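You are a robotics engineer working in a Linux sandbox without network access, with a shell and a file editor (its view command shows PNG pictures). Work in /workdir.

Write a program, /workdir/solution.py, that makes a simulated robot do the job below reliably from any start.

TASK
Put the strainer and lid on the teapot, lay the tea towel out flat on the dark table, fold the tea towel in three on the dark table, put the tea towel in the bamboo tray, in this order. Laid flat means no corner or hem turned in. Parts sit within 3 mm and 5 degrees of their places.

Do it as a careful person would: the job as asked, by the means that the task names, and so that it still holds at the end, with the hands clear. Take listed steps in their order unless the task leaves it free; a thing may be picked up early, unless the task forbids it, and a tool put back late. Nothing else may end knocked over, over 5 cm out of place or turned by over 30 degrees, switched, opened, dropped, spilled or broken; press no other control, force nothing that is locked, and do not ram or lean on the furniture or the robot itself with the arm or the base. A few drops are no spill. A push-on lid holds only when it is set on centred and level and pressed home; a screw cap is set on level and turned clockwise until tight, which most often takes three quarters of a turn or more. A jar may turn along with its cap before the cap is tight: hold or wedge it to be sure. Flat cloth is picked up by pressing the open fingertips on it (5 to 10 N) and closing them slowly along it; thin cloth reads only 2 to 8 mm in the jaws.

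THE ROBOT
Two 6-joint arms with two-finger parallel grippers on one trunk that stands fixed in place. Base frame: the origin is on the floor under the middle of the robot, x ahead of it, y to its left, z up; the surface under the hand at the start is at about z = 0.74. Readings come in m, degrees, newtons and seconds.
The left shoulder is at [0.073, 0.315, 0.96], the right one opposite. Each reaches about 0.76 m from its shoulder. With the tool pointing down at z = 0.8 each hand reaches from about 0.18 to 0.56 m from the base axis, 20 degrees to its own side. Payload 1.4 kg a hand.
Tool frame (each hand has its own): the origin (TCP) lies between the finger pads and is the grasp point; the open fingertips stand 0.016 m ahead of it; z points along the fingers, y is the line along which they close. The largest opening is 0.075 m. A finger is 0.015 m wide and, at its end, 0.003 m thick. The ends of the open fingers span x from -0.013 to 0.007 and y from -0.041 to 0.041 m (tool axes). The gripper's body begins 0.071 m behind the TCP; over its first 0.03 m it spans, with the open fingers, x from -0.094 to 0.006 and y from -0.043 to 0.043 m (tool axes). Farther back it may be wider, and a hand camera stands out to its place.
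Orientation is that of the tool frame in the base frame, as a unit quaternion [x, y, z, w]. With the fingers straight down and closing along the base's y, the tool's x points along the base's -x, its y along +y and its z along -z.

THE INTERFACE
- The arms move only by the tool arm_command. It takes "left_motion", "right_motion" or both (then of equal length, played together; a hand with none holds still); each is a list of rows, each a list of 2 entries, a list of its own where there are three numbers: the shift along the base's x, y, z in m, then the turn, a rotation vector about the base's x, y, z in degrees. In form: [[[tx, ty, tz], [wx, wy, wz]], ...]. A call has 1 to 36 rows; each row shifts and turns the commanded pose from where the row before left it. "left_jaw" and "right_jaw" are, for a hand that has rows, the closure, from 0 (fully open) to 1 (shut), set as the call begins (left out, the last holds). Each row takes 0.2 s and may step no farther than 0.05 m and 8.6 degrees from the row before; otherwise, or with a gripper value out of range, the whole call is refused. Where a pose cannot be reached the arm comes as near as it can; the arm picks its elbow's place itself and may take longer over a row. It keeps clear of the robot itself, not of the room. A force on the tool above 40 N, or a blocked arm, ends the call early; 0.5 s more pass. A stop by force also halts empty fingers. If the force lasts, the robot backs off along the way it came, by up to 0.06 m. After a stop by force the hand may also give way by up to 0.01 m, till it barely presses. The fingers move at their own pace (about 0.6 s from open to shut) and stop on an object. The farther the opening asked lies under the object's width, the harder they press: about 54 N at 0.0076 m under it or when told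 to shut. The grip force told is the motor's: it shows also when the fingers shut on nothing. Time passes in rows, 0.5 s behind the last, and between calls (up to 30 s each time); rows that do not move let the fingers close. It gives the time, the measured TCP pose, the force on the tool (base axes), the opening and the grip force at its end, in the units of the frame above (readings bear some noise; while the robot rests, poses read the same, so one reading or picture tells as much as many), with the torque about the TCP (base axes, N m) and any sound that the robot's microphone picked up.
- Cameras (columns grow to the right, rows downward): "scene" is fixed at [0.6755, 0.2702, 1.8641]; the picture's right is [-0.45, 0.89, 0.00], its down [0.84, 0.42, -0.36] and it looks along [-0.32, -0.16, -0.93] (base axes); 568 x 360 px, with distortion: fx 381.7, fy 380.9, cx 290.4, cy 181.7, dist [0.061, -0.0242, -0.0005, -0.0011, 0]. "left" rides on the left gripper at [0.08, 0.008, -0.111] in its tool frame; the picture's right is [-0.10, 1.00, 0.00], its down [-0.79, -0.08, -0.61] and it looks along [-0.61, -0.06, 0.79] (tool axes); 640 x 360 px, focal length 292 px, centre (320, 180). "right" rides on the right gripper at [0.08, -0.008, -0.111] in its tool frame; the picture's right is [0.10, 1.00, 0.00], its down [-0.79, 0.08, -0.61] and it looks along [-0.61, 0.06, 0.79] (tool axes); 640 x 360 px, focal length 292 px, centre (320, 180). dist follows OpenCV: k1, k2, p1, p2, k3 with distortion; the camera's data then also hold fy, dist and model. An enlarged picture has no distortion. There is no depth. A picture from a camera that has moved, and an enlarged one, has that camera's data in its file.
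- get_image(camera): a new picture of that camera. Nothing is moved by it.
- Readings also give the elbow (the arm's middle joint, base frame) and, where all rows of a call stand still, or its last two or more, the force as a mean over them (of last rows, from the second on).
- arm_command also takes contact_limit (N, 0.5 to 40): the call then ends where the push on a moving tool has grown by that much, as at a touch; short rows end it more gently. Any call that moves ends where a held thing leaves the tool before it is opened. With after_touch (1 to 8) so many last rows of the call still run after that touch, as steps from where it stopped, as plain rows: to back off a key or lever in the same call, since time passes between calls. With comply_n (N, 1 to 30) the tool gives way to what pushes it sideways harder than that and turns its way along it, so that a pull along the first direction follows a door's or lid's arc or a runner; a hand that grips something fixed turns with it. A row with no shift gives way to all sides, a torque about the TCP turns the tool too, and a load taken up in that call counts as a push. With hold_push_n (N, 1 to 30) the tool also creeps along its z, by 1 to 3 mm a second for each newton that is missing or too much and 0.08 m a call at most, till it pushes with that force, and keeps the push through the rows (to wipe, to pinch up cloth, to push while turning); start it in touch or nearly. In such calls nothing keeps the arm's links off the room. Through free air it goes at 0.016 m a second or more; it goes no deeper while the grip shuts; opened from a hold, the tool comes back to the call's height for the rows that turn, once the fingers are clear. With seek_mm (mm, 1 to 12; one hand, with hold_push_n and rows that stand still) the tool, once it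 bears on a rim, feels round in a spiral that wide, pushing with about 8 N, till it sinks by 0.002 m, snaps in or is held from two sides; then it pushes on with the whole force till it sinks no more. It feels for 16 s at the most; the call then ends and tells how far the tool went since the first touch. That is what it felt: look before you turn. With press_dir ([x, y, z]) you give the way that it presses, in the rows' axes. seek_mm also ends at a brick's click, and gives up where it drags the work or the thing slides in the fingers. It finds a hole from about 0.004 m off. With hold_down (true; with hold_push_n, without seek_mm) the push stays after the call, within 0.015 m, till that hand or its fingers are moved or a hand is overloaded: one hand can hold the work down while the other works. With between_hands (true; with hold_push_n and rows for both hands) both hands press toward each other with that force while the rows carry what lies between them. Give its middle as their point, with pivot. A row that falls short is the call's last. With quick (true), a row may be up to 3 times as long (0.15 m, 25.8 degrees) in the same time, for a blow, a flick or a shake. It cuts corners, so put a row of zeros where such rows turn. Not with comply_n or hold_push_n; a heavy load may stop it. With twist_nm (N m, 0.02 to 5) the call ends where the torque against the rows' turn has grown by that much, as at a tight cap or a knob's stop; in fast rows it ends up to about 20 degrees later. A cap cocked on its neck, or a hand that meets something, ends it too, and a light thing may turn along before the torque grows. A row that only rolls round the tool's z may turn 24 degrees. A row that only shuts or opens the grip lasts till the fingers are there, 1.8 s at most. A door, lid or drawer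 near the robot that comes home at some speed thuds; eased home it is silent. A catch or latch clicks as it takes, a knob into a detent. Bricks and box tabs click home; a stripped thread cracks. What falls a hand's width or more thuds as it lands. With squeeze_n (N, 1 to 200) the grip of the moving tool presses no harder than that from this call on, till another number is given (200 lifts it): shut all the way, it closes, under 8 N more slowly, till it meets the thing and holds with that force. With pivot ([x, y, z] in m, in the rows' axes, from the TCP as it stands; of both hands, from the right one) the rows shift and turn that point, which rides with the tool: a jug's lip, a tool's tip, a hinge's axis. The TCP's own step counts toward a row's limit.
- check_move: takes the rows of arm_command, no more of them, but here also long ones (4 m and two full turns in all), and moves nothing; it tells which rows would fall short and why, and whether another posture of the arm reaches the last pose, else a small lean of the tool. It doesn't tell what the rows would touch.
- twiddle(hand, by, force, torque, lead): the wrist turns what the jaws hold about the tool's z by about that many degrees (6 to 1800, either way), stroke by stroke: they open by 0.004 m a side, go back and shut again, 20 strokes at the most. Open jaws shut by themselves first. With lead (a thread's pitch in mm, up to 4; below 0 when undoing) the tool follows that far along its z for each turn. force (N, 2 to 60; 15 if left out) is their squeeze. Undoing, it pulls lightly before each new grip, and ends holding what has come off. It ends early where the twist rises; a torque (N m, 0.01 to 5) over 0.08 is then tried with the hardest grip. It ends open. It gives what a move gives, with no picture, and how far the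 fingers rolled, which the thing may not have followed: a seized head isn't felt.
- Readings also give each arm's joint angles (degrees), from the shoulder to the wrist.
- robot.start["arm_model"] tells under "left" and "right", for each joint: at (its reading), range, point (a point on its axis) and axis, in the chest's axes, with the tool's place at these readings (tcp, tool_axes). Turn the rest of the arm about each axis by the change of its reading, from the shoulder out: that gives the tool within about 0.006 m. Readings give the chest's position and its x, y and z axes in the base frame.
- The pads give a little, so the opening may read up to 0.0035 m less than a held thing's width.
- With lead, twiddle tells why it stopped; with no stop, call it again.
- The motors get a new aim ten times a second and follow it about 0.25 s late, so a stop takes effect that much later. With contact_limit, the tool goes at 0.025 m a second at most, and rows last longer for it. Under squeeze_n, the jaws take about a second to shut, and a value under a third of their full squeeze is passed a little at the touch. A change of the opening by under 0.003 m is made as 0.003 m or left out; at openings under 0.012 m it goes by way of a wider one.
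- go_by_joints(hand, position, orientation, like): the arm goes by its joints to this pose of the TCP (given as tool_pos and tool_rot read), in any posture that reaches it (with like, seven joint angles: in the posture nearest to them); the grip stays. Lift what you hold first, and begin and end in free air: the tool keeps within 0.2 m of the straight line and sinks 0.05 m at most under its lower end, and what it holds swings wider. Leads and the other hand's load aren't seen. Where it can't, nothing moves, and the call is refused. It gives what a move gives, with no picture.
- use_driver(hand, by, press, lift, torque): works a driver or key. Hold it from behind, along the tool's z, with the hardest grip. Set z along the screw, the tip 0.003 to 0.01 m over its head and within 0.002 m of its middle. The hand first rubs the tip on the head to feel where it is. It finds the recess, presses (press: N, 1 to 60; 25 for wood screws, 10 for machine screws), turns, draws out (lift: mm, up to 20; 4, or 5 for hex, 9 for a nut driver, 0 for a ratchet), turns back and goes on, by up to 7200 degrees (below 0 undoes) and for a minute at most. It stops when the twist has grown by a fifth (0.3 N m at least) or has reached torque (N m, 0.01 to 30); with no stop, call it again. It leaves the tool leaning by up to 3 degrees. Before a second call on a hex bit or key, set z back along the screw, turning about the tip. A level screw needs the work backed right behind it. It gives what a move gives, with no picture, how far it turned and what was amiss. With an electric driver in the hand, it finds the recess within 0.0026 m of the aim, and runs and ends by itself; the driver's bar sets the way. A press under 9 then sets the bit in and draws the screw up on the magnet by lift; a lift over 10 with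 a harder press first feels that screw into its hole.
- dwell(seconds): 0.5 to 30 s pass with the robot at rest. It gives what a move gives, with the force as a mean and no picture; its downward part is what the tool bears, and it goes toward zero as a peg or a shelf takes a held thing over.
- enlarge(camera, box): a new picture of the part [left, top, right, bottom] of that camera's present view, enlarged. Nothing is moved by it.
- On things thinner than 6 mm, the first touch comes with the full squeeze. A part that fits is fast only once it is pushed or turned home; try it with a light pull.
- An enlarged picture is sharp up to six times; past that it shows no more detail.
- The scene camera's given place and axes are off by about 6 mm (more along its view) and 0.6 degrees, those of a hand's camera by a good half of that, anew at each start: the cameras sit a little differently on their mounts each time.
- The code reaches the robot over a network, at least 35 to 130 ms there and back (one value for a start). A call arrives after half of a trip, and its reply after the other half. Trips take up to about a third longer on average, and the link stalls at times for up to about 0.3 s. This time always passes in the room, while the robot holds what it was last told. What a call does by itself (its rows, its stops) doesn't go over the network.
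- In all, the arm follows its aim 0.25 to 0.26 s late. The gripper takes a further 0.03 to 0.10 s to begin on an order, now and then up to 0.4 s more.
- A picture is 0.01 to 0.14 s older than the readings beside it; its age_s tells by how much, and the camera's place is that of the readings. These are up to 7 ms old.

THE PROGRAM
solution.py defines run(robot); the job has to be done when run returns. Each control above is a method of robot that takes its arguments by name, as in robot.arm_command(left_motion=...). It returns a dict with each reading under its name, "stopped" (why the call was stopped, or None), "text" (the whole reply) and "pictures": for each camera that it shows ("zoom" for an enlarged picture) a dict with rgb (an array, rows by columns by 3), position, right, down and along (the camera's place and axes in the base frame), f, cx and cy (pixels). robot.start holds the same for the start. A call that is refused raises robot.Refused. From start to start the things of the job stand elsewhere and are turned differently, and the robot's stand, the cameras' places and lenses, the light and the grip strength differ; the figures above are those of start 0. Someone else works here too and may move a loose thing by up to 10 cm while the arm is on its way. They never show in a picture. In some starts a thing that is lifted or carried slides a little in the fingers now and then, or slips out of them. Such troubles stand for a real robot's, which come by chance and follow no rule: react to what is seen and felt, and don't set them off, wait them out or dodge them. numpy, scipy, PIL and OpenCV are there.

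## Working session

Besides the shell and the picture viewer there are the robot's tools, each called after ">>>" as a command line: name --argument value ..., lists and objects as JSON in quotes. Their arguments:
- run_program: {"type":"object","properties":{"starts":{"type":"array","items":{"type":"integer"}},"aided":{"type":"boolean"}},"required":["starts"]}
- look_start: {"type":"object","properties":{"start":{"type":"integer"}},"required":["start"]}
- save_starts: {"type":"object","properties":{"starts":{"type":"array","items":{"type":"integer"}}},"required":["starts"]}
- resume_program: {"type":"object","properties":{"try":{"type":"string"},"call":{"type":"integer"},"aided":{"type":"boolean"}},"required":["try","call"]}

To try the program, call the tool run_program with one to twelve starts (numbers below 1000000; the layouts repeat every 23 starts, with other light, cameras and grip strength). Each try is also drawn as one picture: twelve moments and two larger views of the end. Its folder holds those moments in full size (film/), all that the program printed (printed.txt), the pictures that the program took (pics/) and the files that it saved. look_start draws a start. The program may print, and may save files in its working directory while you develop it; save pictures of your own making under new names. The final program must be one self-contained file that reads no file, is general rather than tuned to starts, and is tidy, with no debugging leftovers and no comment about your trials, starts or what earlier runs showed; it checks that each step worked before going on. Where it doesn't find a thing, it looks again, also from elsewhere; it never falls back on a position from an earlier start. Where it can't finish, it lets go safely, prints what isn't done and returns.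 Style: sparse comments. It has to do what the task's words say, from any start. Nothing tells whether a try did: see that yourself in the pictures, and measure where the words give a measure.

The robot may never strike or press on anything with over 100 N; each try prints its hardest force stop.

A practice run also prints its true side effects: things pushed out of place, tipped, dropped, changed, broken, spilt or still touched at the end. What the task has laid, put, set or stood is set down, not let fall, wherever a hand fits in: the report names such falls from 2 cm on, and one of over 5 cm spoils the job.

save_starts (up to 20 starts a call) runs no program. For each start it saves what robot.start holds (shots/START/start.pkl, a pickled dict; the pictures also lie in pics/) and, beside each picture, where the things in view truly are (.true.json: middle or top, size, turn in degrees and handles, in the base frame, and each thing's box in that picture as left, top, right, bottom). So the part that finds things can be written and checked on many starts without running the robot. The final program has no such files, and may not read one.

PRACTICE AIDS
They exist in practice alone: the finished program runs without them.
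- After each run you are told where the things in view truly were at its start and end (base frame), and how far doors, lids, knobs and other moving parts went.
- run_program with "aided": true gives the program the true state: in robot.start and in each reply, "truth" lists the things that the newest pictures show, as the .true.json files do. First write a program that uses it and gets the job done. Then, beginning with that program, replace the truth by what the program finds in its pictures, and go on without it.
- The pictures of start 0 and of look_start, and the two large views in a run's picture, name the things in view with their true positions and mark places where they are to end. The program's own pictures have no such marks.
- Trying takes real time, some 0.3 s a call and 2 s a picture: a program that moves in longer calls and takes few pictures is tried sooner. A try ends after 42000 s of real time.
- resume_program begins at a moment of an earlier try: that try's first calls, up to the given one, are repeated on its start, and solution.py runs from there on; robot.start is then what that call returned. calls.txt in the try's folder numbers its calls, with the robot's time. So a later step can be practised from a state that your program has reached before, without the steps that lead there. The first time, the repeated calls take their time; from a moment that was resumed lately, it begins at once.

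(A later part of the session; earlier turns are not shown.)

View /workdir/tmp/m.png

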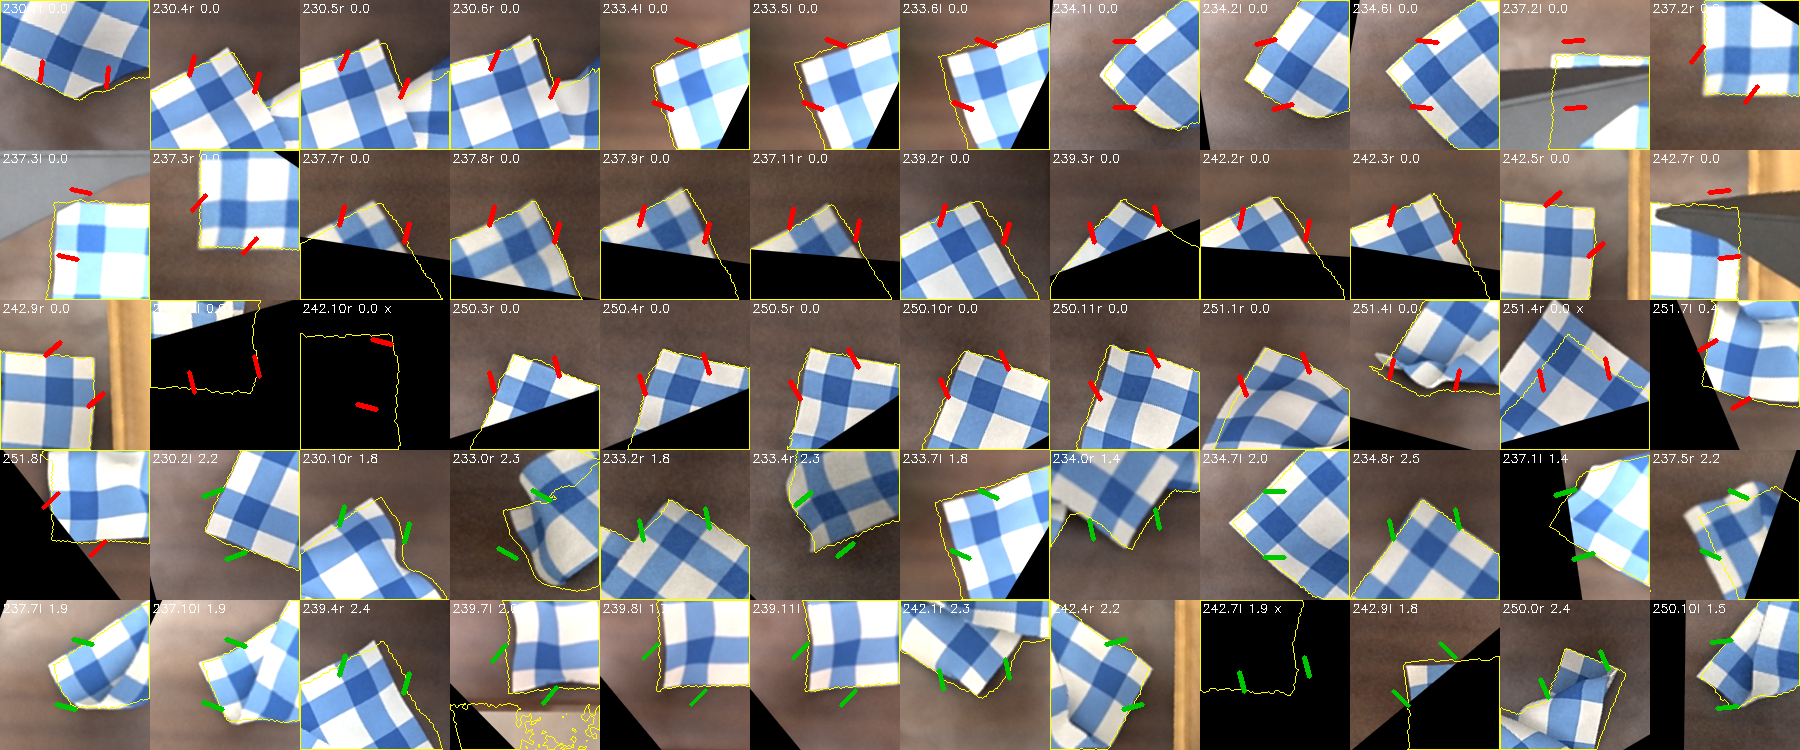

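```bash
cd /workdir && wc -l src/*.py && cat src/a_base.py src/b_see.py
```

```text
  197 src/a_base.py
  180 src/b_see.py
  187 src/c_rig.py
  206 src/d_room.py
  102 src/e_round.py
  115 src/e_shape.py
  209 src/f_teapot.py
  329 src/f_towel.py
   14 src/z_run.py
 1539 total
"""Closes the teapot, then spreads, folds and stows the tea towel."""
import collections
import copy
import itertools

import cv2
import numpy as np
from scipy import linalg, ndimage, optimize
from scipy.spatial.transform import Rotation, Slerp

HANDS = ("left", "right")
OTHER = {"left": "right", "right": "left"}
SIDE = {"left": 1, "right": -1}
UP = np.array([0.0, 0.0, 1.0])
TIP = 0.016
TABLE = 0.74


class Failure(Exception):
    """A step can't be finished."""


class Mishap(Exception):
    """A move went wrong; the step can be tried again."""


def unit(v):
    v = np.asarray(v, float)
    return v / (np.linalg.norm(v, axis=-1, keepdims=True) + 1e-12)


def norm(v):
    return np.linalg.norm(v, axis=-1)


def dot(a, b):
    return (a * b).sum(-1)


def left_of(v):
    return np.stack([-v[..., 1], v[..., 0]], -1)


def at(xy, z):
    return np.array([xy[0], xy[1], z], float)


def heading(deg):
    return np.stack([np.cos(np.radians(deg)), np.sin(np.radians(deg))], -1)


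def bearing(v):
    return float(np.degrees(np.arctan2(v[1], v[0])))


def over(value, limit, scale):
    """A cost that is zero up to the limit and one a scale beyond it."""
    return (np.maximum(0, (value - limit) / scale)) ** 2


def wrap(deg):
    return (deg + 180.0) % 360.0 - 180.0


def turn(rotvec_deg):
    return Rotation.from_rotvec(rotvec_deg, degrees=True).as_matrix()


def turn_of(matrix):
    return Rotation.from_matrix(matrix).as_rotvec(degrees=True)


def tool(yaw=0.0, lean=0.0, roll=0.0):
    """Fingers down, leaning toward the heading yaw, closing across it."""
    return turn([0, 0, yaw]) @ turn([0, 180 - lean, 0]) @ turn([roll, 0, 0])


class View:
    """A picture and the pinhole camera that took it."""

    def __init__(self, pic):
        self.rgb = np.ascontiguousarray(pic["rgb"], np.uint8)
        self.pos = np.array(pic["position"], float)
        u, _, vt = np.linalg.svd(np.column_stack([pic["right"], pic["down"], pic["along"]]))
        self.rot = u @ vt
        self.f = np.array([pic["f"], pic.get("fy", pic["f"])], float)
        self.c = np.array([pic["cx"], pic["cy"]], float) - 0.5
        if "dist" in pic:
            k = np.array([[self.f[0], 0, self.c[0]], [0, self.f[1], self.c[1]], [0, 0, 1]])
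            self.rgb = cv2.undistort(self.rgb, k, np.array(pic["dist"], float))

    def pixel(self, p):
        q = (np.asarray(p, float) - self.pos) @ self.rot
        return q[..., :2] / np.maximum(q[..., 2:], 1e-3) * self.f + self.c

    def ray(self, px):
        q = (np.asarray(px, float) - self.c) / self.f
        return np.concatenate([q, np.ones_like(q[..., :1])], -1) @ self.rot.T

    def point(self, px, z):
        d = self.ray(px)
        return self.pos + d * ((z - self.pos[2]) / np.minimum(d[..., 2], -1e-3))[..., None]

    def sample(self, image, points):
        px = self.pixel(points).astype(np.float32)
        return cv2.remap(image, px[..., 0], px[..., 1], cv2.INTER_LINEAR)

    def moved(self, error, pivot):
        """The same picture from a camera turned (degrees) about pivot and shifted (mm)."""
        view = copy.copy(self)
        r = turn(error[:3])
        view.rot, view.pos = r @ self.rot, pivot + r @ (self.pos - pivot) + error[3:] / 1000
        return view


class Grid:
    """A level raster on the table; rows run along x, columns along y."""

    def __init__(self, low, high, cell):
        self.low, self.cell = np.array(low, float), cell
        self.shape = tuple(np.round((np.array(high) - self.low) / cell).astype(int))

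    def points(self, z=TABLE):
        xy = self.place(np.indices(self.shape).transpose(1, 2, 0))
        return np.dstack([xy, np.full(self.shape, z)])

    def place(self, index):
        return self.low + np.asarray(index) * self.cell

    def index(self, p):
        return (np.asarray(p)[..., :2] - self.low) / self.cell

    def read(self, image, p):
        u = self.index(p)
        return ndimage.map_coordinates(image, [u[..., 0].ravel(), u[..., 1].ravel()], order=1).reshape(u.shape[:-1])


class Arm:
    """Closed-form kinematics, with the dimensions taken from the robot's arm model."""

    STIFFNESS = np.array([80, 80, 80, 20, 20, 20])

    def __init__(self, model, chest):
        p = np.array(model["point"]) + chest
        axis = np.array(model["axis"])
        axes = np.array(model["tool_axes"]).T
        self.base = p[0, :2]
        self.side = np.sign(axis[0, 2])
        self.shoulder = np.array([norm(p[1, :2] - p[0, :2]), p[1, 2]])
        self.upper, self.fore = norm(p[3] - p[1]), norm(p[4] - p[3])
        centre = p[5] + axis[5] * ((p[6] - p[5]) @ axis[5])
        self.link = norm(centre - p[4])
        self.wrist = axes.T @ (centre - np.array(model["tcp"]) - chest)
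        bend = np.degrees(np.arccos(unit(p[3] - p[1]) @ unit(p[4] - p[3])))
        self.kink = model["at"][3] - bend
        self.range = np.array(model["range"])[[0, 1, 3, 4, 5, 6]]
        self.range[2, 0] = -180

    def solve(self, pos, rot):
        """For one pose or many: joint angles, the joints' axes and places, and the reach to spare."""
        x, y, z = np.moveaxis(rot, -1, 0)
        w = pos + rot @ self.wrist
        out = unit((w - at(self.base, 0)) * [1, 1, 0])
        across = np.cross(UP, out)
        pitch = np.arctan2(dot(z, out), z[..., 2]) % (2 * np.pi)

        def pitched(angle):
            return np.sin(angle)[..., None] * out + np.cos(angle)[..., None] * UP

        shoulder = at(self.base, self.shoulder[1]) + out * self.shoulder[0]
        d = w - self.link * pitched(pitch) - shoulder
        c = np.clip((dot(d, d) - self.upper ** 2 - self.fore ** 2) / (2 * self.upper * self.fore), -1, 1)
        bend = np.arccos(c)
        lift = np.arctan2(dot(d, out), d[..., 2]) - np.arctan2(self.fore * np.sin(bend), self.upper + self.fore * c)
        hinge = pitched(pitch - np.pi / 2)
        q = np.degrees(np.stack([self.side * np.arctan2(out[..., 1], out[..., 0]), lift, bend, pitch - lift - bend,
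                                 np.arccos(np.clip(-dot(z, across), -1, 1)),
                                 np.arctan2(dot(y, hinge), -dot(x, hinge))], -1))
        q[..., 2:4] += [self.kink, -self.kink]
        axes = np.stack([0 * z + UP, across, across, across, hinge, z], -2)
        foot = 0 * w + at(self.base, 0)
        places = np.stack([foot, shoulder, shoulder + self.upper * pitched(lift), shoulder + d, w, w], -2)
        return q, axes, places, self.upper + self.fore - norm(d)

    def margin(self, pos, rot):
        """Joint angles, and the room to the nearest joint limit, full stretch or the trunk; 2 mm count as a degree."""
        q, axes, places, slack = self.solve(pos, rot)
        heel = places[..., 4, :] - 0.08 * axes[..., 4, :] + 0.03 * rot[..., 2]
        front = np.min([pos[..., 0] + 0.05, places[..., 4, 0], heel[..., 0] + 0.08], 0)
        slack = np.minimum(slack, 0.018 + front - np.interp(pos[..., 2], [0.8, 0.88], [0.27, 0.2]))
        return q, np.minimum(np.minimum(q - self.range[:, 0], self.range[:, 1] - q).min(-1), slack * 500)

    def give(self, pos, rot, force):
        """How far the soft joints let the fingertips yield to a force on them."""
        _, axes, places, _ = self.solve(pos, rot)
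        lever = np.cross(axes, pos + TIP * rot[:, 2] - places)
        return lever.T @ (lever @ force / self.STIFFNESS)


def blur(image, sigma):
    return cv2.GaussianBlur(np.asarray(image, np.float32), (0, 0), sigma)


def disc(radius):
    return cv2.getStructuringElement(cv2.MORPH_ELLIPSE, (2 * radius + 1,) * 2)


def morph(mask, operation, radius):
    return cv2.morphologyEx(mask.astype(np.uint8), operation, disc(radius)) > 0


def blobs(mask, least=1):
    """The connected parts of a mask, largest first."""
    _, labels, stats, _ = cv2.connectedComponentsWithStats(mask.astype(np.uint8))
    order = 1 + np.argsort(-stats[1:, cv2.CC_STAT_AREA])
    return [labels == k for k in order[:12] if stats[k, cv2.CC_STAT_AREA] >= least]


class Colours:
    """Masks of a picture by log colour ratios, which shading leaves alone."""

    def __init__(self, rgb, sigma=1.0):
        r, self.light, b = np.log(blur(rgb, sigma) + 1).transpose(2, 0, 1)
        self.warm, self.leafy = r - b, self.light - (r + b) / 2
        lit = self.light > 3.2
        self.blue = lit & (self.warm < -0.27) & (self.leafy > -0.07) & (self.light > 3.7)
        self.green = lit & (self.leafy > 0.075) & (abs(self.warm) < 0.2)
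        self.bamboo = lit & (self.warm > 0.5) & (self.leafy > 0.06)
        self.wood = lit & (self.warm > 0.13) & (self.leafy < 0.03)


def grain(view, grid):
    """The table's grain from above, at even contrast, and its mask."""
    colours = Colours(view.rgb, 1.5)
    points = grid.points()
    steep = norm(points - view.pos) < 2.1 * (view.pos[2] - TABLE)
    wood = morph(morph(colours.wood, cv2.MORPH_OPEN, 3), cv2.MORPH_ERODE, 3)
    mask = ((view.sample(wood.astype(np.float32), points) > 0.99) & steep).astype(np.float32)
    image = blur(view.rgb, max(0.3, 0.4 * grid.cell * view.f[0] / (view.pos[2] - TABLE)))
    level = view.sample(np.log(np.maximum(image[..., 0] - 0.6 * image[..., 2], 0) + 8), points)

    def mean(values, across, along):
        sigma = np.array([across, along]) / grid.cell
        return ndimage.gaussian_filter(values * mask, sigma) / (ndimage.gaussian_filter(mask, sigma) + 1e-4)

    band = mean(level, 0.0015, 0.003) - mean(level, 0.007, 0.007)
    return band / np.sqrt(mean(band ** 2, 0.012, 0.012) + 1e-5) * mask, mask


def white_or_blue(c):
    """Blue checks, and whatever has the colour of the white ones between them."""
    blue = morph(c.blue, cv2.MORPH_OPEN, 1)
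    near = morph(blue, cv2.MORPH_DILATE, 4) & ~blue
    if blue.sum() < 30:
        return blue
    white = near & (c.light > np.percentile(c.light[near], 80))
    warm, light = np.median(c.warm[white]), np.median(c.light[white])
    pale = (c.warm < warm + 0.13) & (c.light > light - 0.55)
    shaded = (c.warm < warm + 0.04) & (c.light > light - 1.0)
    return blue | (pale | shaded) & ~c.green


class Ground:
    """The table as the scene camera shows it, for placing the hand cameras."""

    def __init__(self):
        self.grid = Grid([0.0, -1.0], [1.1, 1.0], 0.002)
        self.grain = np.zeros(self.grid.shape, np.float32)

    def add(self, view):
        band, _ = grain(view, self.grid)
        frame = np.pad(np.ones(np.array(view.rgb.shape[:2]) - 12, np.float32), 6)
        inside = view.sample(frame, self.grid.points()) > 0.99
        self.grain[inside] = band[inside]

    def locate(self, view, pivot, mean, spread):
        """The error of a hand camera's pose, given a prior for it; None if the match is poor."""
        guess = view.moved(mean, pivot)
        corner = np.round(self.grid.index(guess.point([320, 90], TABLE))).astype(int) - 100
        reach = int(np.clip(np.sqrt(spread[3:5, 3:5].trace()), 5, 30) * 1.2)
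        corner = np.clip(corner, reach, np.array(self.grid.shape) - 200 - reach)
        grid = Grid(self.grid.place(corner), self.grid.place(corner + 200), self.grid.cell)
        band, mask = grain(guess, grid)
        if mask.sum() < 1500:
            return None
        around = self.grain[corner[0] - reach:corner[0] + 200 + reach, corner[1] - reach:corner[1] + 200 + reach]
        quad = np.array([[40, 40], [40, 160], [160, 160], [160, 40]], np.float32)
        quad_px = guess.pixel(np.c_[grid.place(quad), np.full(4, TABLE)])
        count = int(np.clip(np.sqrt(np.linalg.det(spread[:3, :3])) * 20, 25, 600))
        weight = np.linalg.inv(np.linalg.cholesky(spread))
        starts = []
        for error in np.random.default_rng(0).multivariate_normal(mean, spread, count):
            error[3:5] = mean[3:5]
            target = grid.index(view.moved(error, pivot).point(quad_px, TABLE)).astype(np.float32)
            warped = cv2.warpPerspective(band, cv2.getPerspectiveTransform(quad[:, ::-1].copy(), target[:, ::-1].copy()), (200, 200))
            _, best, _, (j, i) = cv2.minMaxLoc(cv2.matchTemplate(around, warped, cv2.TM_CCORR))
            error[3:5] += (np.array([i, j]) - reach) * grid.cell * 1000
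            starts.append((best / np.sqrt((warped ** 2).sum() + 1), error))
        cells = np.argwhere(mask > 0)
        cells = cells[::max(1, len(cells) // 5000)]
        px, seen = guess.pixel(np.c_[grid.place(cells), np.full(len(cells), TABLE)]), band[tuple(cells.T)]
        scale = np.sqrt(mask.sum() / len(cells) / 25)

        def expected(error):
            return self.grid.read(self.grain, view.moved(error, pivot).point(px, TABLE))

        def residual(error):
            return np.r_[(expected(error) - 0.7 * seen) * scale / 0.7, weight @ (error - mean)]

        def slope(error):
            steps = np.diag([0.05] * 3 + [0.3] * 3)
            return np.stack([(residual(error + e) - residual(error - e)) / (2 * e.sum()) for e in steps], 1)

        fits = [optimize.least_squares(residual, error, slope, x_scale=[0.3] * 3 + [1] * 3, max_nfev=20)
                for _, error in sorted(starts, key=lambda s: -s[0])[:6]]
        fit = max(fits, key=lambda f: np.corrcoef(expected(f.x), seen)[0, 1] - 0.002 * (f.fun[-6:] ** 2).sum())
        match = np.corrcoef(expected(fit.x), seen)[0, 1]
        if not match > 0.45:
            return None
        return fit.x, np.linalg.inv(fit.jac[:-6].T @ fit.jac[:-6] + 1e-3 * np.eye(6)), match


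def fingertips(views):
    """Pixels of the two open fingertips, from several pictures of one hand camera."""
    votes = []
    for view in views:
        c = Colours(view.rgb, 0.7)
        inner = np.zeros(c.light.shape, bool)
        inner[205:235, 212:228] = inner[205:235, 412:428] = True
        warm, light = np.median(c.warm[inner]), np.median(c.light[inner])
        votes.append((abs(c.warm - warm) < 0.14) & (c.light < light + 0.55))
    mask = morph(np.mean(votes, 0) > 0.6, cv2.MORPH_OPEN, 1)
    tips = []
    for left in (200, 360):
        parts = [b for b in blobs(mask[100:200, left:left + 80], 200) if b[-1].any()]
        if not parts:
            return None
        rows, columns = np.nonzero(parts[0])
        tips.append([left + columns[rows < rows.min() + 3].mean(), 100 + rows.min() - 0.5])
    return np.array(tips)


class Drift:
    """Learns how far a hand truly is from its reading: joint offsets plus a local rest."""

    LOCAL = np.diag([0.4, 0.4, 0.3, 2.0, 2.5, 2.0]) ** 2
    NOISE = np.diag([0.25, 0.25, 0.2, 1.0, 2.0, 1.0]) ** 2

    def __init__(self, arm):
        self.arm = arm
        self.poses, self.errors, self.spreads = [], [], []
        self.inverse = None

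    def describe(self, pos, rot):
        q, axes, places, _ = self.arm.solve(pos, rot)
        axes = np.r_[1.8 * axes, np.diag([0.5, 0.5, 1.0])]
        places = np.r_[places, [[0.45, 0, TABLE]] * 3]
        twists = np.c_[axes, np.cross(np.radians(axes), pos - places) * 1000]
        return q, np.r_[twists, np.c_[np.zeros((3, 3)), np.diag([13, 13, 6])]].T

    def kernel(self, a, b):
        return a[1] @ b[1].T + self.LOCAL * np.exp(-0.5 * (((a[0] - b[0]) / 25) ** 2).sum())

    def predict(self, pos, rot):
        here = self.describe(pos, rot)
        spread = self.kernel(here, here) + self.NOISE
        if not self.poses:
            return np.zeros(6), spread
        k = np.hstack([self.kernel(here, other) for other in self.poses])
        return k @ self.inverse @ np.concatenate(self.errors), spread - k @ self.inverse @ k.T

    def add(self, pos, rot, error, spread):
        self.poses.append(self.describe(pos, rot))
        self.errors.append(error)
        self.spreads.append(spread + self.NOISE)
        k = np.block([[self.kernel(a, b) for b in self.poses] for a in self.poses])
        self.inverse = np.linalg.inv(k + linalg.block_diag(*self.spreads))
```

```bash
cd /workdir && cat src/c_rig.py src/d_room.py
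```

```text
class Rig:
    """The robot, with hand poses and hand pictures in the scene camera's frame."""

    FINGERTIPS = np.array([[0.0055, -0.0404, TIP], [0.0055, 0.0404, TIP]])

    def __init__(self, robot):
        self.robot = robot
        self.state, self.latest = None, {}
        self.take_in(robot.start)
        chest = np.array(robot.start["chest position"])
        self.arms = {h: Arm(robot.start["arm_model"][h], chest) for h in HANDS}
        self.drift = {h: Drift(self.arms[h]) for h in HANDS}
        self.mount = {h: np.zeros(3) for h in HANDS}
        self.first = {name: (View(pic), self.latest.get(name)) for name, pic in robot.start["pictures"].items()}
        self.ground = Ground()
        self.aim = {h: self.reading(h) for h in HANDS}

    def take_in(self, reply):
        self.state = reply
        for h in HANDS:
            self.latest[h] = np.array(reply[h + "_tool_pos"]), Rotation.from_quat(reply[h + "_tool_rot"]).as_matrix()

    def call(self, name, **args):
        reply = getattr(self.robot, name)(**args)
        if "left_tool_pos" in reply:
            self.take_in(reply)
        return reply

    def reading(self, hand):
        return self.latest[hand]

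    def pose(self, hand):
        pos, rot = self.reading(hand)
        error = self.drift[hand].predict(pos, rot)[0]
        return pos + error[3:] / 1000, turn(error[:3]) @ rot

    def pos(self, hand):
        return self.pose(hand)[0]

    def tip(self, hand):
        pos, rot = self.pose(hand)
        return pos + TIP * rot[:, 2]

    def rot(self, hand):
        return self.pose(hand)[1]

    def as_read(self, hand, pos, rot):
        error = self.drift[hand].predict(pos, rot)[0]
        return pos - error[3:] / 1000, turn(-error[:3]) @ rot

    def force(self, hand):
        return np.array(self.state.get(hand + "_mean force") or self.state[hand + "_wrist_force"])

    def width(self, hand):
        return self.state[hand + "_gripper_width"]

    def picture(self, camera, box=None):
        if box is None:
            view = View(self.call("get_image", camera=camera)["pictures"][camera])
        else:
            view = View(self.call("enlarge", camera=camera, box=[int(round(b)) for b in box])["pictures"]["zoom"])
        if camera in HANDS:
            first, (pos, rot) = self.first[camera]
            change = view.rot @ first.rot.T
            self.latest[camera] = view.pos + change @ (pos - first.pos), change @ rot
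            view.pos = view.pos + change @ rot @ self.mount[camera]
        return view

    def placed(self, hand, view):
        pos, rot = self.reading(hand)
        return view.moved(self.drift[hand].predict(pos, rot)[0], pos)

    def look(self, camera, box=None):
        view = self.picture(camera, box)
        return self.placed(camera, view) if camera in HANDS else view

    def close_up(self, camera, points):
        """An enlarged picture that just holds the given points."""
        whole, then = self.first[camera]
        if camera in HANDS:
            pos, rot = self.pose(camera)
            points = then[0] + ((points - pos) @ rot - self.mount[camera]) @ then[1].T
        px = whole.pixel(points).reshape(-1, 2)
        size = np.array(whole.rgb.shape[1::-1])
        half = size / 2 * np.clip((np.ptp(px, axis=0) / size).max(), 1 / 6, 1)
        middle = np.clip((px.min(0) + px.max(0)) / 2, half, size - half)
        return self.look(camera, np.r_[middle - half, middle + half])

    def learn(self, hand, view, pos, rot):
        mean, spread = self.drift[hand].predict(pos, rot)
        found = self.ground.locate(view, pos, mean, spread * 2)
        if found:
            self.drift[hand].add(pos, rot, *found[:2])
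        return found

    def sight(self, hand):
        """A hand picture that also refines where the hand is."""
        view = self.picture(hand)
        self.learn(hand, view, *self.reading(hand))
        return self.placed(hand, view)

    def fit_mount(self, hand, shots):
        tips = fingertips([view for view, _, _ in shots])
        if tips is None:
            return False
        view, pos, rot = shots[0]

        def residual(shift):
            return np.r_[(view.pixel(pos + (self.FINGERTIPS - shift / 1000) @ rot.T) - tips).ravel(), shift / 4]

        fit = optimize.least_squares(residual, np.zeros(3))
        if abs(fit.fun).max() > 3:
            return False
        self.mount[hand] = self.mount[hand] + fit.x / 1000
        for view, _, rot in shots:
            view.pos = view.pos + rot @ fit.x / 1000
        return True

    def settle(self, hands=HANDS):
        """For hands at rest in free air: the next move starts from where they have got to."""
        self.aim.update({h: self.reading(h) for h in hands})

    def send(self, rows, jaws=None, **options):
        """Plays rows of any number; returns why they were stopped, if they were."""
        count = len(next(iter(rows.values())))
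        for first in range(0, count, 36):
            args = {h + "_motion": [[np.round(t, 5).tolist(), np.round(w, 3).tolist()]
                                    for t, w in r[first:first + 36]] for h, r in rows.items()}
            args.update({h + "_jaw": float(j) for h, j in (jaws or {}).items()})
            reply = self.call("arm_command", **args, **options)
            stopped = reply["stopped"] or ("fell short" if "out of reach" in reply["text"] else None)
            if stopped:
                self.settle(rows)
                return stopped
            for h, r in rows.items():
                for t, w in r[first:first + 36]:
                    self.aim[h] = self.aim[h][0] + t, turn(w) @ self.aim[h][1]
        return None

    def move(self, paths, step=0.048, swing=8.4, jaws=None, **options):
        """Takes each hand through its poses (position, rotation), the hands in step."""
        keys = {h: [self.aim[h]] + [self.as_read(h, *pose) for pose in path] for h, path in paths.items()}
        places = {h: np.array([pos for pos, _ in k]) for h, k in keys.items()}
        turns = {h: Rotation.from_matrix([rot for _, rot in k]) for h, k in keys.items()}
        legs = np.max([np.maximum(norm(np.diff(places[h], axis=0)) / step,
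                                  np.degrees((turns[h][1:] * turns[h][:-1].inv()).magnitude()) / swing) for h in keys], 0)
        clock = np.r_[0, np.cumsum(legs + 1e-6)]
        ticks = np.linspace(0, clock[-1], int(np.ceil(clock[-1])) + 1)
        rows = {}
        for h in keys:
            spots = np.stack([np.interp(ticks, clock, c) for c in places[h].T], 1)
            rots = Slerp(clock, turns[h])(ticks)
            rows[h] = list(zip(np.diff(spots, axis=0), (rots[1:] * rots[:-1].inv()).as_rotvec(degrees=True)))
        return self.send(rows, jaws, **options)

    def shift(self, shifts, step=0.02, **options):
        n = max(1, int(np.ceil(max(norm(by) for by in shifts.values()) / step)))
        return self.send({h: [(np.array(by) / n, np.zeros(3))] * n for h, by in shifts.items()}, **options)

    def jaws(self, closure, rows=1, **options):
        return self.send({h: [(np.zeros(3), np.zeros(3))] * rows for h in closure}, closure, **options)

    def polar(self, hand, angle, radius, z, lean=0.0):
        """A pose by its bearing (outward is positive) and distance from the arm's foot."""
        yaw = angle if hand == "left" else -angle
        return at(self.arms[hand].base + radius * heading(yaw), z), tool(yaw, lean)

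    def rise(self):
        """Takes both hands aside, above anything on the table."""
        self.move({h: [self.polar(h, 65, 0.26, 0.99)] for h in HANDS})

    def calibrate(self):
        """Finds each hand camera's place from its fingertips, and each hand's from the table's grain."""
        for x in (0.35, 0.6):
            for y in (-0.35, 0.0, 0.35):
                self.ground.add(self.close_up("scene", Grid([x - 0.14, y - 0.18], [x + 0.28, y + 0.36], 0.02).points()[:15, :19]))
        shots = {h: [] for h in HANDS}
        for angle, radius, z in ((10, 0.3, 0.97), (-10, 0.36, 0.93), (-25, 0.42, 0.9)):
            self.move({h: [self.polar(h, angle, radius, z)] for h in HANDS}, jaws=dict.fromkeys(HANDS, 0))
            for h in HANDS:
                shots[h].append((self.picture(h), *self.reading(h)))
        for h in HANDS:
            self.fit_mount(h, shots[h])
            for shot in shots[h]:
                self.learn(h, *shot)


class Room:
    """What stands on the table, as the scene camera shows it."""

    RIM = TABLE + 0.022
    POT_TOP = TABLE + 0.076

    def __init__(self):
        self.near = self.far = self.ends = None
        self.tray = self.pot = None
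        self.pot_axis = np.array([1.0, 0.0])
        self.loose, self.parts, self.pot_top = {"strainer", "lid"}, {}, self.POT_TOP
        self.cloth = np.zeros((0, 2))

    def survey(self, view, wrong=()):
        """Finds the table, the tray and the tea things, but not at places known to be wrong; returns their names."""
        grid = Grid([0.0, -1.0], [1.1, 1.0], 0.002)
        colours = Colours(view.rgb)

        def flat(image, z):
            return view.sample(image.astype(np.float32), grid.points(z))

        def parts(mask, z, least):
            return blobs(flat(mask, z) > 0.5, least / grid.cell ** 2)

        core = (flat(colours.wood, TABLE) > 0.99) & (abs(grid.points()[..., :2] - [0.53, 0]) < [0.2, 0.45]).all(-1)
        warm, leafy = (np.median(flat(image, TABLE)[core]) for image in (colours.warm, colours.leafy))
        for top in parts(morph(colours.wood & (colours.leafy < leafy + 0.035) | colours.bamboo, cv2.MORPH_OPEN, 2), TABLE, 0.15)[:1]:
            xs, ys = (grid.low[k] + grid.cell * np.nonzero(count > share * count.max())[0]
                      for k, count, share in ((0, top.sum(1), 0.55), (1, top.sum(0), 0.4)))
            self.near, self.far, self.ends = xs[0], max(xs[-1], xs[0] + 0.5), ys[[0, -1]]
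        if self.near is None:
            return []
        seen = {}
        for tray in parts(morph(colours.bamboo, cv2.MORPH_CLOSE, 2), self.RIM - 0.006, 0.07)[:1]:
            middle, size, angle = cv2.minAreaRect(grid.place(np.argwhere(tray)).astype(np.float32))
            axis = heading(angle if size[0] > size[1] else angle + 90)
            seen["tray"], self.tray = middle, (np.array(middle), axis * np.sign(axis[0]), np.array([max(size), min(size)]) / 2)
        green = morph(colours.leafy > leafy + 0.11, cv2.MORPH_CLOSE, 1) & (colours.warm < warm - 0.12) & (colours.light > 3.2)
        for name, z, radii in (("pot", 0.045, (0.042, 0.065)), ("lid", 0.015, (0.02, 0.036))):
            for blob in parts(green, TABLE + z, 0.001):
                blob = ndimage.binary_fill_holes(morph(blob, cv2.MORPH_CLOSE, 4))
                depth = cv2.distanceTransform(blob.astype(np.uint8), cv2.DIST_L2, 5) * grid.cell
                if name == "lid" and "pot" in seen:
                    depth = depth * (norm(grid.points()[..., :2] - self.pot) > 0.07)
                middle = grid.place(np.argwhere(depth >= 0.85 * depth.max()).mean(0))
                if radii[0] < depth.max() < radii[1] and self.on_table(middle) > -0.01 and name not in seen:
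                    seen[name] = middle
                    if name == "pot":
                        spread = grid.place(np.argwhere(blob)) - middle
                        self.pot, self.pot_axis = middle, np.linalg.eigh(spread.T @ spread)[1][:, 1]
        grey = flat((colours.warm < warm - 0.15) & ~morph(green, cv2.MORPH_OPEN, 1), TABLE + 0.06)
        cloth = flat(morph(colours.blue, cv2.MORPH_OPEN, 1), TABLE + 0.06)
        self.cloth = grid.place(np.argwhere(flat(morph(colours.blue, cv2.MORPH_OPEN, 1), TABLE + 0.01) > 0.5))
        light = flat(np.log(view.rgb.mean(2) + 1), TABLE + 0.06)
        r = norm(np.indices((45, 45)).T - 22) * grid.cell

        def mean(image, low, high):
            ring = np.float32((r > low) & (r < high))
            return cv2.filter2D(image, -1, ring / ring.sum())

        flange = np.clip(mean(light, 0.023, 0.028) - mean(light, 0.014, 0.02), 0, 0.3) / 0.3
        score = mean(grey, 0.014, 0.028) * (0.5 + 0.5 * flange) - 0.4 * mean(grey, 0.033, 0.044) - 3 * mean(cloth, 0, 0.028)
        score[self.on_table(grid.points()) < -0.01] = 0
        for place in wrong:
            score[norm(grid.points()[..., :2] - place[:2]) < 0.015] -= 0.3
        if score.max() > 0.45:
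            seen["strainer"] = grid.place(np.unravel_index(score.argmax(), score.shape))
        self.parts = {name: at(seen[name], TABLE + top) for name, top in (("strainer", 0.06), ("lid", 0.035))
                      if name in seen and name in self.loose}
        return list(seen)

    def lift(self, name):
        self.loose.discard(name)
        self.parts.pop(name, None)

    def on_table(self, p):
        """Level distance inward from the table's nearest edge."""
        return np.min([p[..., 0] - self.near, self.far - p[..., 0], p[..., 1] - self.ends[0], self.ends[1] - p[..., 1]], 0)

    def off_tray(self, p):
        """Level distance from the tray's rim, below zero inside it."""
        middle, axis, half = self.tray
        d = abs((p[..., :2] - middle) @ np.array([axis, left_of(axis)]).T) - half
        return norm(np.maximum(d, 0)) + np.minimum(d.max(-1), 0)

    def solids(self):
        """Upright cylinders (middle, radius, top) round the tea things."""
        pot = [(self.pot, 0.053, self.POT_TOP + 0.005), (self.pot, 0.032, self.pot_top)]
        pot += [(self.pot + s * self.pot_axis * 0.072, 0.025, self.POT_TOP) for s in (1, -1)]
        return pot + [(p[:2], 0.033, p[2]) for p in self.parts.values()]

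    def off_things(self, p):
        return np.min([norm(p[..., :2] - middle) - radius for middle, radius, _ in self.solids()], 0)

    def free(self, p):
        """Level distance from anything on the table, and from its edge."""
        return min(self.on_table(p), self.off_things(p), self.off_tray(p), norm(self.cloth - p[:2]).min(initial=1) - 0.015)

    def clearance(self, p):
        """Distance of points from the table, the wall behind it, the robot's stand and the things."""
        x, y, z = np.moveaxis(p, -1, 0)
        columns = [(norm(p[..., :2] - middle) - radius, top) for middle, radius, top in self.solids()]
        columns += [(abs(self.off_tray(p) + 0.003) - 0.003, self.RIM), (np.maximum(x - 0.13, abs(y) - 0.4), 0.92)]
        gaps = [np.hypot(np.maximum(d, 0), np.maximum(z - top, 0)) + np.minimum(np.maximum(d, z - top), 0)
                for d, top in columns]
        return np.min(gaps + [z - TABLE, self.far - x], 0)


class Planner:
    """Chooses how a hand is turned along a path of its fingertips."""

    BODY = np.array([[x, y, -0.082, 0.012] for x in (-0.085, -0.044, -0.003) for y in (-0.04, 0.04)]
                    + [[-0.02, y, -0.035, 0.012] for y in (-0.025, 0.025)]
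                    + [[0.085, 0, -0.115, 0.025], [0.035, 0, -0.13, 0.015]]
                    + [[-0.044, 0, z, 0.04] for z in (-0.125, -0.175)])
    TRANSIT = 0.93

    def __init__(self, rig, room):
        self.rig, self.room = rig, room
        self.angles = np.array([(yaw, lean) for yaw in range(-180, 180, 5) for lean in (-36, -24, -12, 0, 10, 20, 30, 38)])
        self.level = np.array([tool(yaw, lean) for yaw, lean in self.angles])
        tilts = [turn(tilt * at(heading(side - 90), 0)) for tilt in range(10, 100, 10)
                 for side in (0, 25, -25, 50, -50, 90, -90, 135, -135, 180)]
        spins = [turn([0, 0, s * spin]) for spin in (0, 15, 30, 45, 65, 90, 120, 150) for s in (1, -1)][1:]
        self.changes = np.array([tilt @ spin for tilt in [np.eye(3)] + tilts for spin in spins])

    def strain(self, hand, tip, rots, other=None):
        """Joint angles, and a cost that is over one where limits, things or the other hand are in the way."""
        arm = self.rig.arms[hand]
        pos = tip - TIP * rots[..., 2]
        error = self.rig.drift[hand].predict(tip, tool(bearing(tip[:2] - arm.base), 20))[0]
        q, margin = arm.margin(pos - error[3:] / 1000, turn(-error[:3]) @ rots)
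        body = pos[..., None, :] + self.BODY[:, :3] @ np.swapaxes(rots, -1, -2)
        gap = (self.room.clearance(body) - self.BODY[:, 3]).min(-1)
        cost = over(-margin, -9, 7) + over(-gap, -0.018, 0.012)
        if other is not None:
            side = (body - (tip + other) / 2) @ unit((tip - other) * [1, 1, 0]) - self.BODY[:, 3]
            cost = cost + over(-side.min(-1), -0.02, 0.012) + over(-side[..., -1], -0.08, 0.012)
        return q, cost

    def grips(self, spots, slack=30.0):
        """Turns for pinches at (place, closing direction), clear of things and of each other; and their cost."""
        rots, total = {}, 0
        for hand, (spot, closing) in spots.items():
            other = at(spots[OTHER[hand]][0], TABLE) if len(spots) == 2 else None
            askew = abs(wrap(2 * (self.angles[:, 0] + 90 - bearing(closing)))) / 2
            (q, low), (_, high) = (self.strain(hand, at(spot, z), self.level, other) for z in (TABLE, TABLE + 0.06))
            cost = (askew / slack) ** 2 + (self.angles[:, 1] / 45) ** 2 + (q[:, 5] / 200) ** 2 + 2 * (low + high)
            rots[hand], total = self.level[cost.argmin()], total + cost.min()
        return rots, total

    def route(self, hand, tips, wishes, others, end=None):
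        """Poses through the tips that work the wrist little and keep near the wished turns."""
        best, joints, back = np.zeros(1), self.rig.arms[hand].solve(*self.rig.reading(hand))[0][None], []
        for k, (tip, wish, other) in enumerate(zip(tips, wishes, others)):
            outward = turn([0, 0, bearing(tip[:2] - self.rig.arms[hand].base)])
            rots = end[None] if end is not None and k == len(tips) - 1 else outward @ self.changes @ outward.T @ wish
            q, cost = self.strain(hand, tip, rots, other)
            cost = 4 * cost + 0.5 * (3 - np.einsum("nij,ij->n", rots, wish))
            keep = np.argsort(cost)[:500]
            total = best[:, None] + (((joints[:, None] - q[keep]) / 45) ** 2).sum(-1) + cost[keep]
            best, joints = total.min(0), q[keep]
            back.append((rots[keep], total.argmin(0)))
        path, k = [], best.argmin()
        for tip, (rots, previous) in zip(tips[::-1], back[::-1]):
            path.append((tip - TIP * rots[k][:, 2], rots[k]))
            k = previous[k]
        return path[::-1]

    def paths(self, tips, ends, exact=False):
        """Poses that take the fingertips through their points while the hands turn toward the given ends."""
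        tips = {h: np.r_[[self.rig.tip(h)], points] for h, points in tips.items()}
        legs = np.max([norm(np.diff(points, axis=0)) for points in tips.values()], 0)
        knots = np.concatenate([k + np.arange(1, n + 1) / n for k, n in enumerate(np.ceil(legs / 0.09 + 1e-6))])
        share = np.interp(knots, range(len(legs) + 1), np.r_[0, np.cumsum(legs + 1e-6)])
        tips = {h: np.stack([np.interp(knots, range(len(points)), c) for c in points.T], 1) for h, points in tips.items()}
        paths = {}
        for h, points in tips.items():
            start = self.rig.rot(h)
            change = turn_of(ends[h] @ start.T)
            wishes = [turn(change * s) @ start for s in share / share[-1]]
            paths[h] = self.route(h, points, wishes, tips.get(OTHER[h], [None] * len(points)), ends[h] if exact else None)
        return paths

    def follow(self, tips, ends, exact=False, **options):
        return self.rig.move(self.paths(tips, ends, exact), **options)

    def travel(self, goals, **options):
        """Brings hands over the things on the table to poses given as (fingertips, turn)."""
        tips = {}
        for h, (tip, _) in goals.items():
            here = self.rig.tip(h)
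            far = norm(tip[:2] - here[:2]) > 0.03
            tips[h] = [at(p, max(p[2], self.TRANSIT)) if far else p for p in (here, tip)] + [tip]
        stopped = self.follow(tips, {h: rot for h, (_, rot) in goals.items()}, exact=True, **options)
        self.rig.settle(goals)
        return stopped

    def park(self, hands=HANDS, way=0):
        """Takes hands out of the scene camera's way, to one of several places."""
        goals = {h: self.rig.polar(h, *((60, 0.27), (66, 0.42), (10, 0.22))[way % 3], 0.97) for h in hands}
        goals = {h: goal for h, goal in goals.items() if norm(goal[0] - self.rig.tip(h)) > 0.04}
        if goals:
            self.travel(goals)
```

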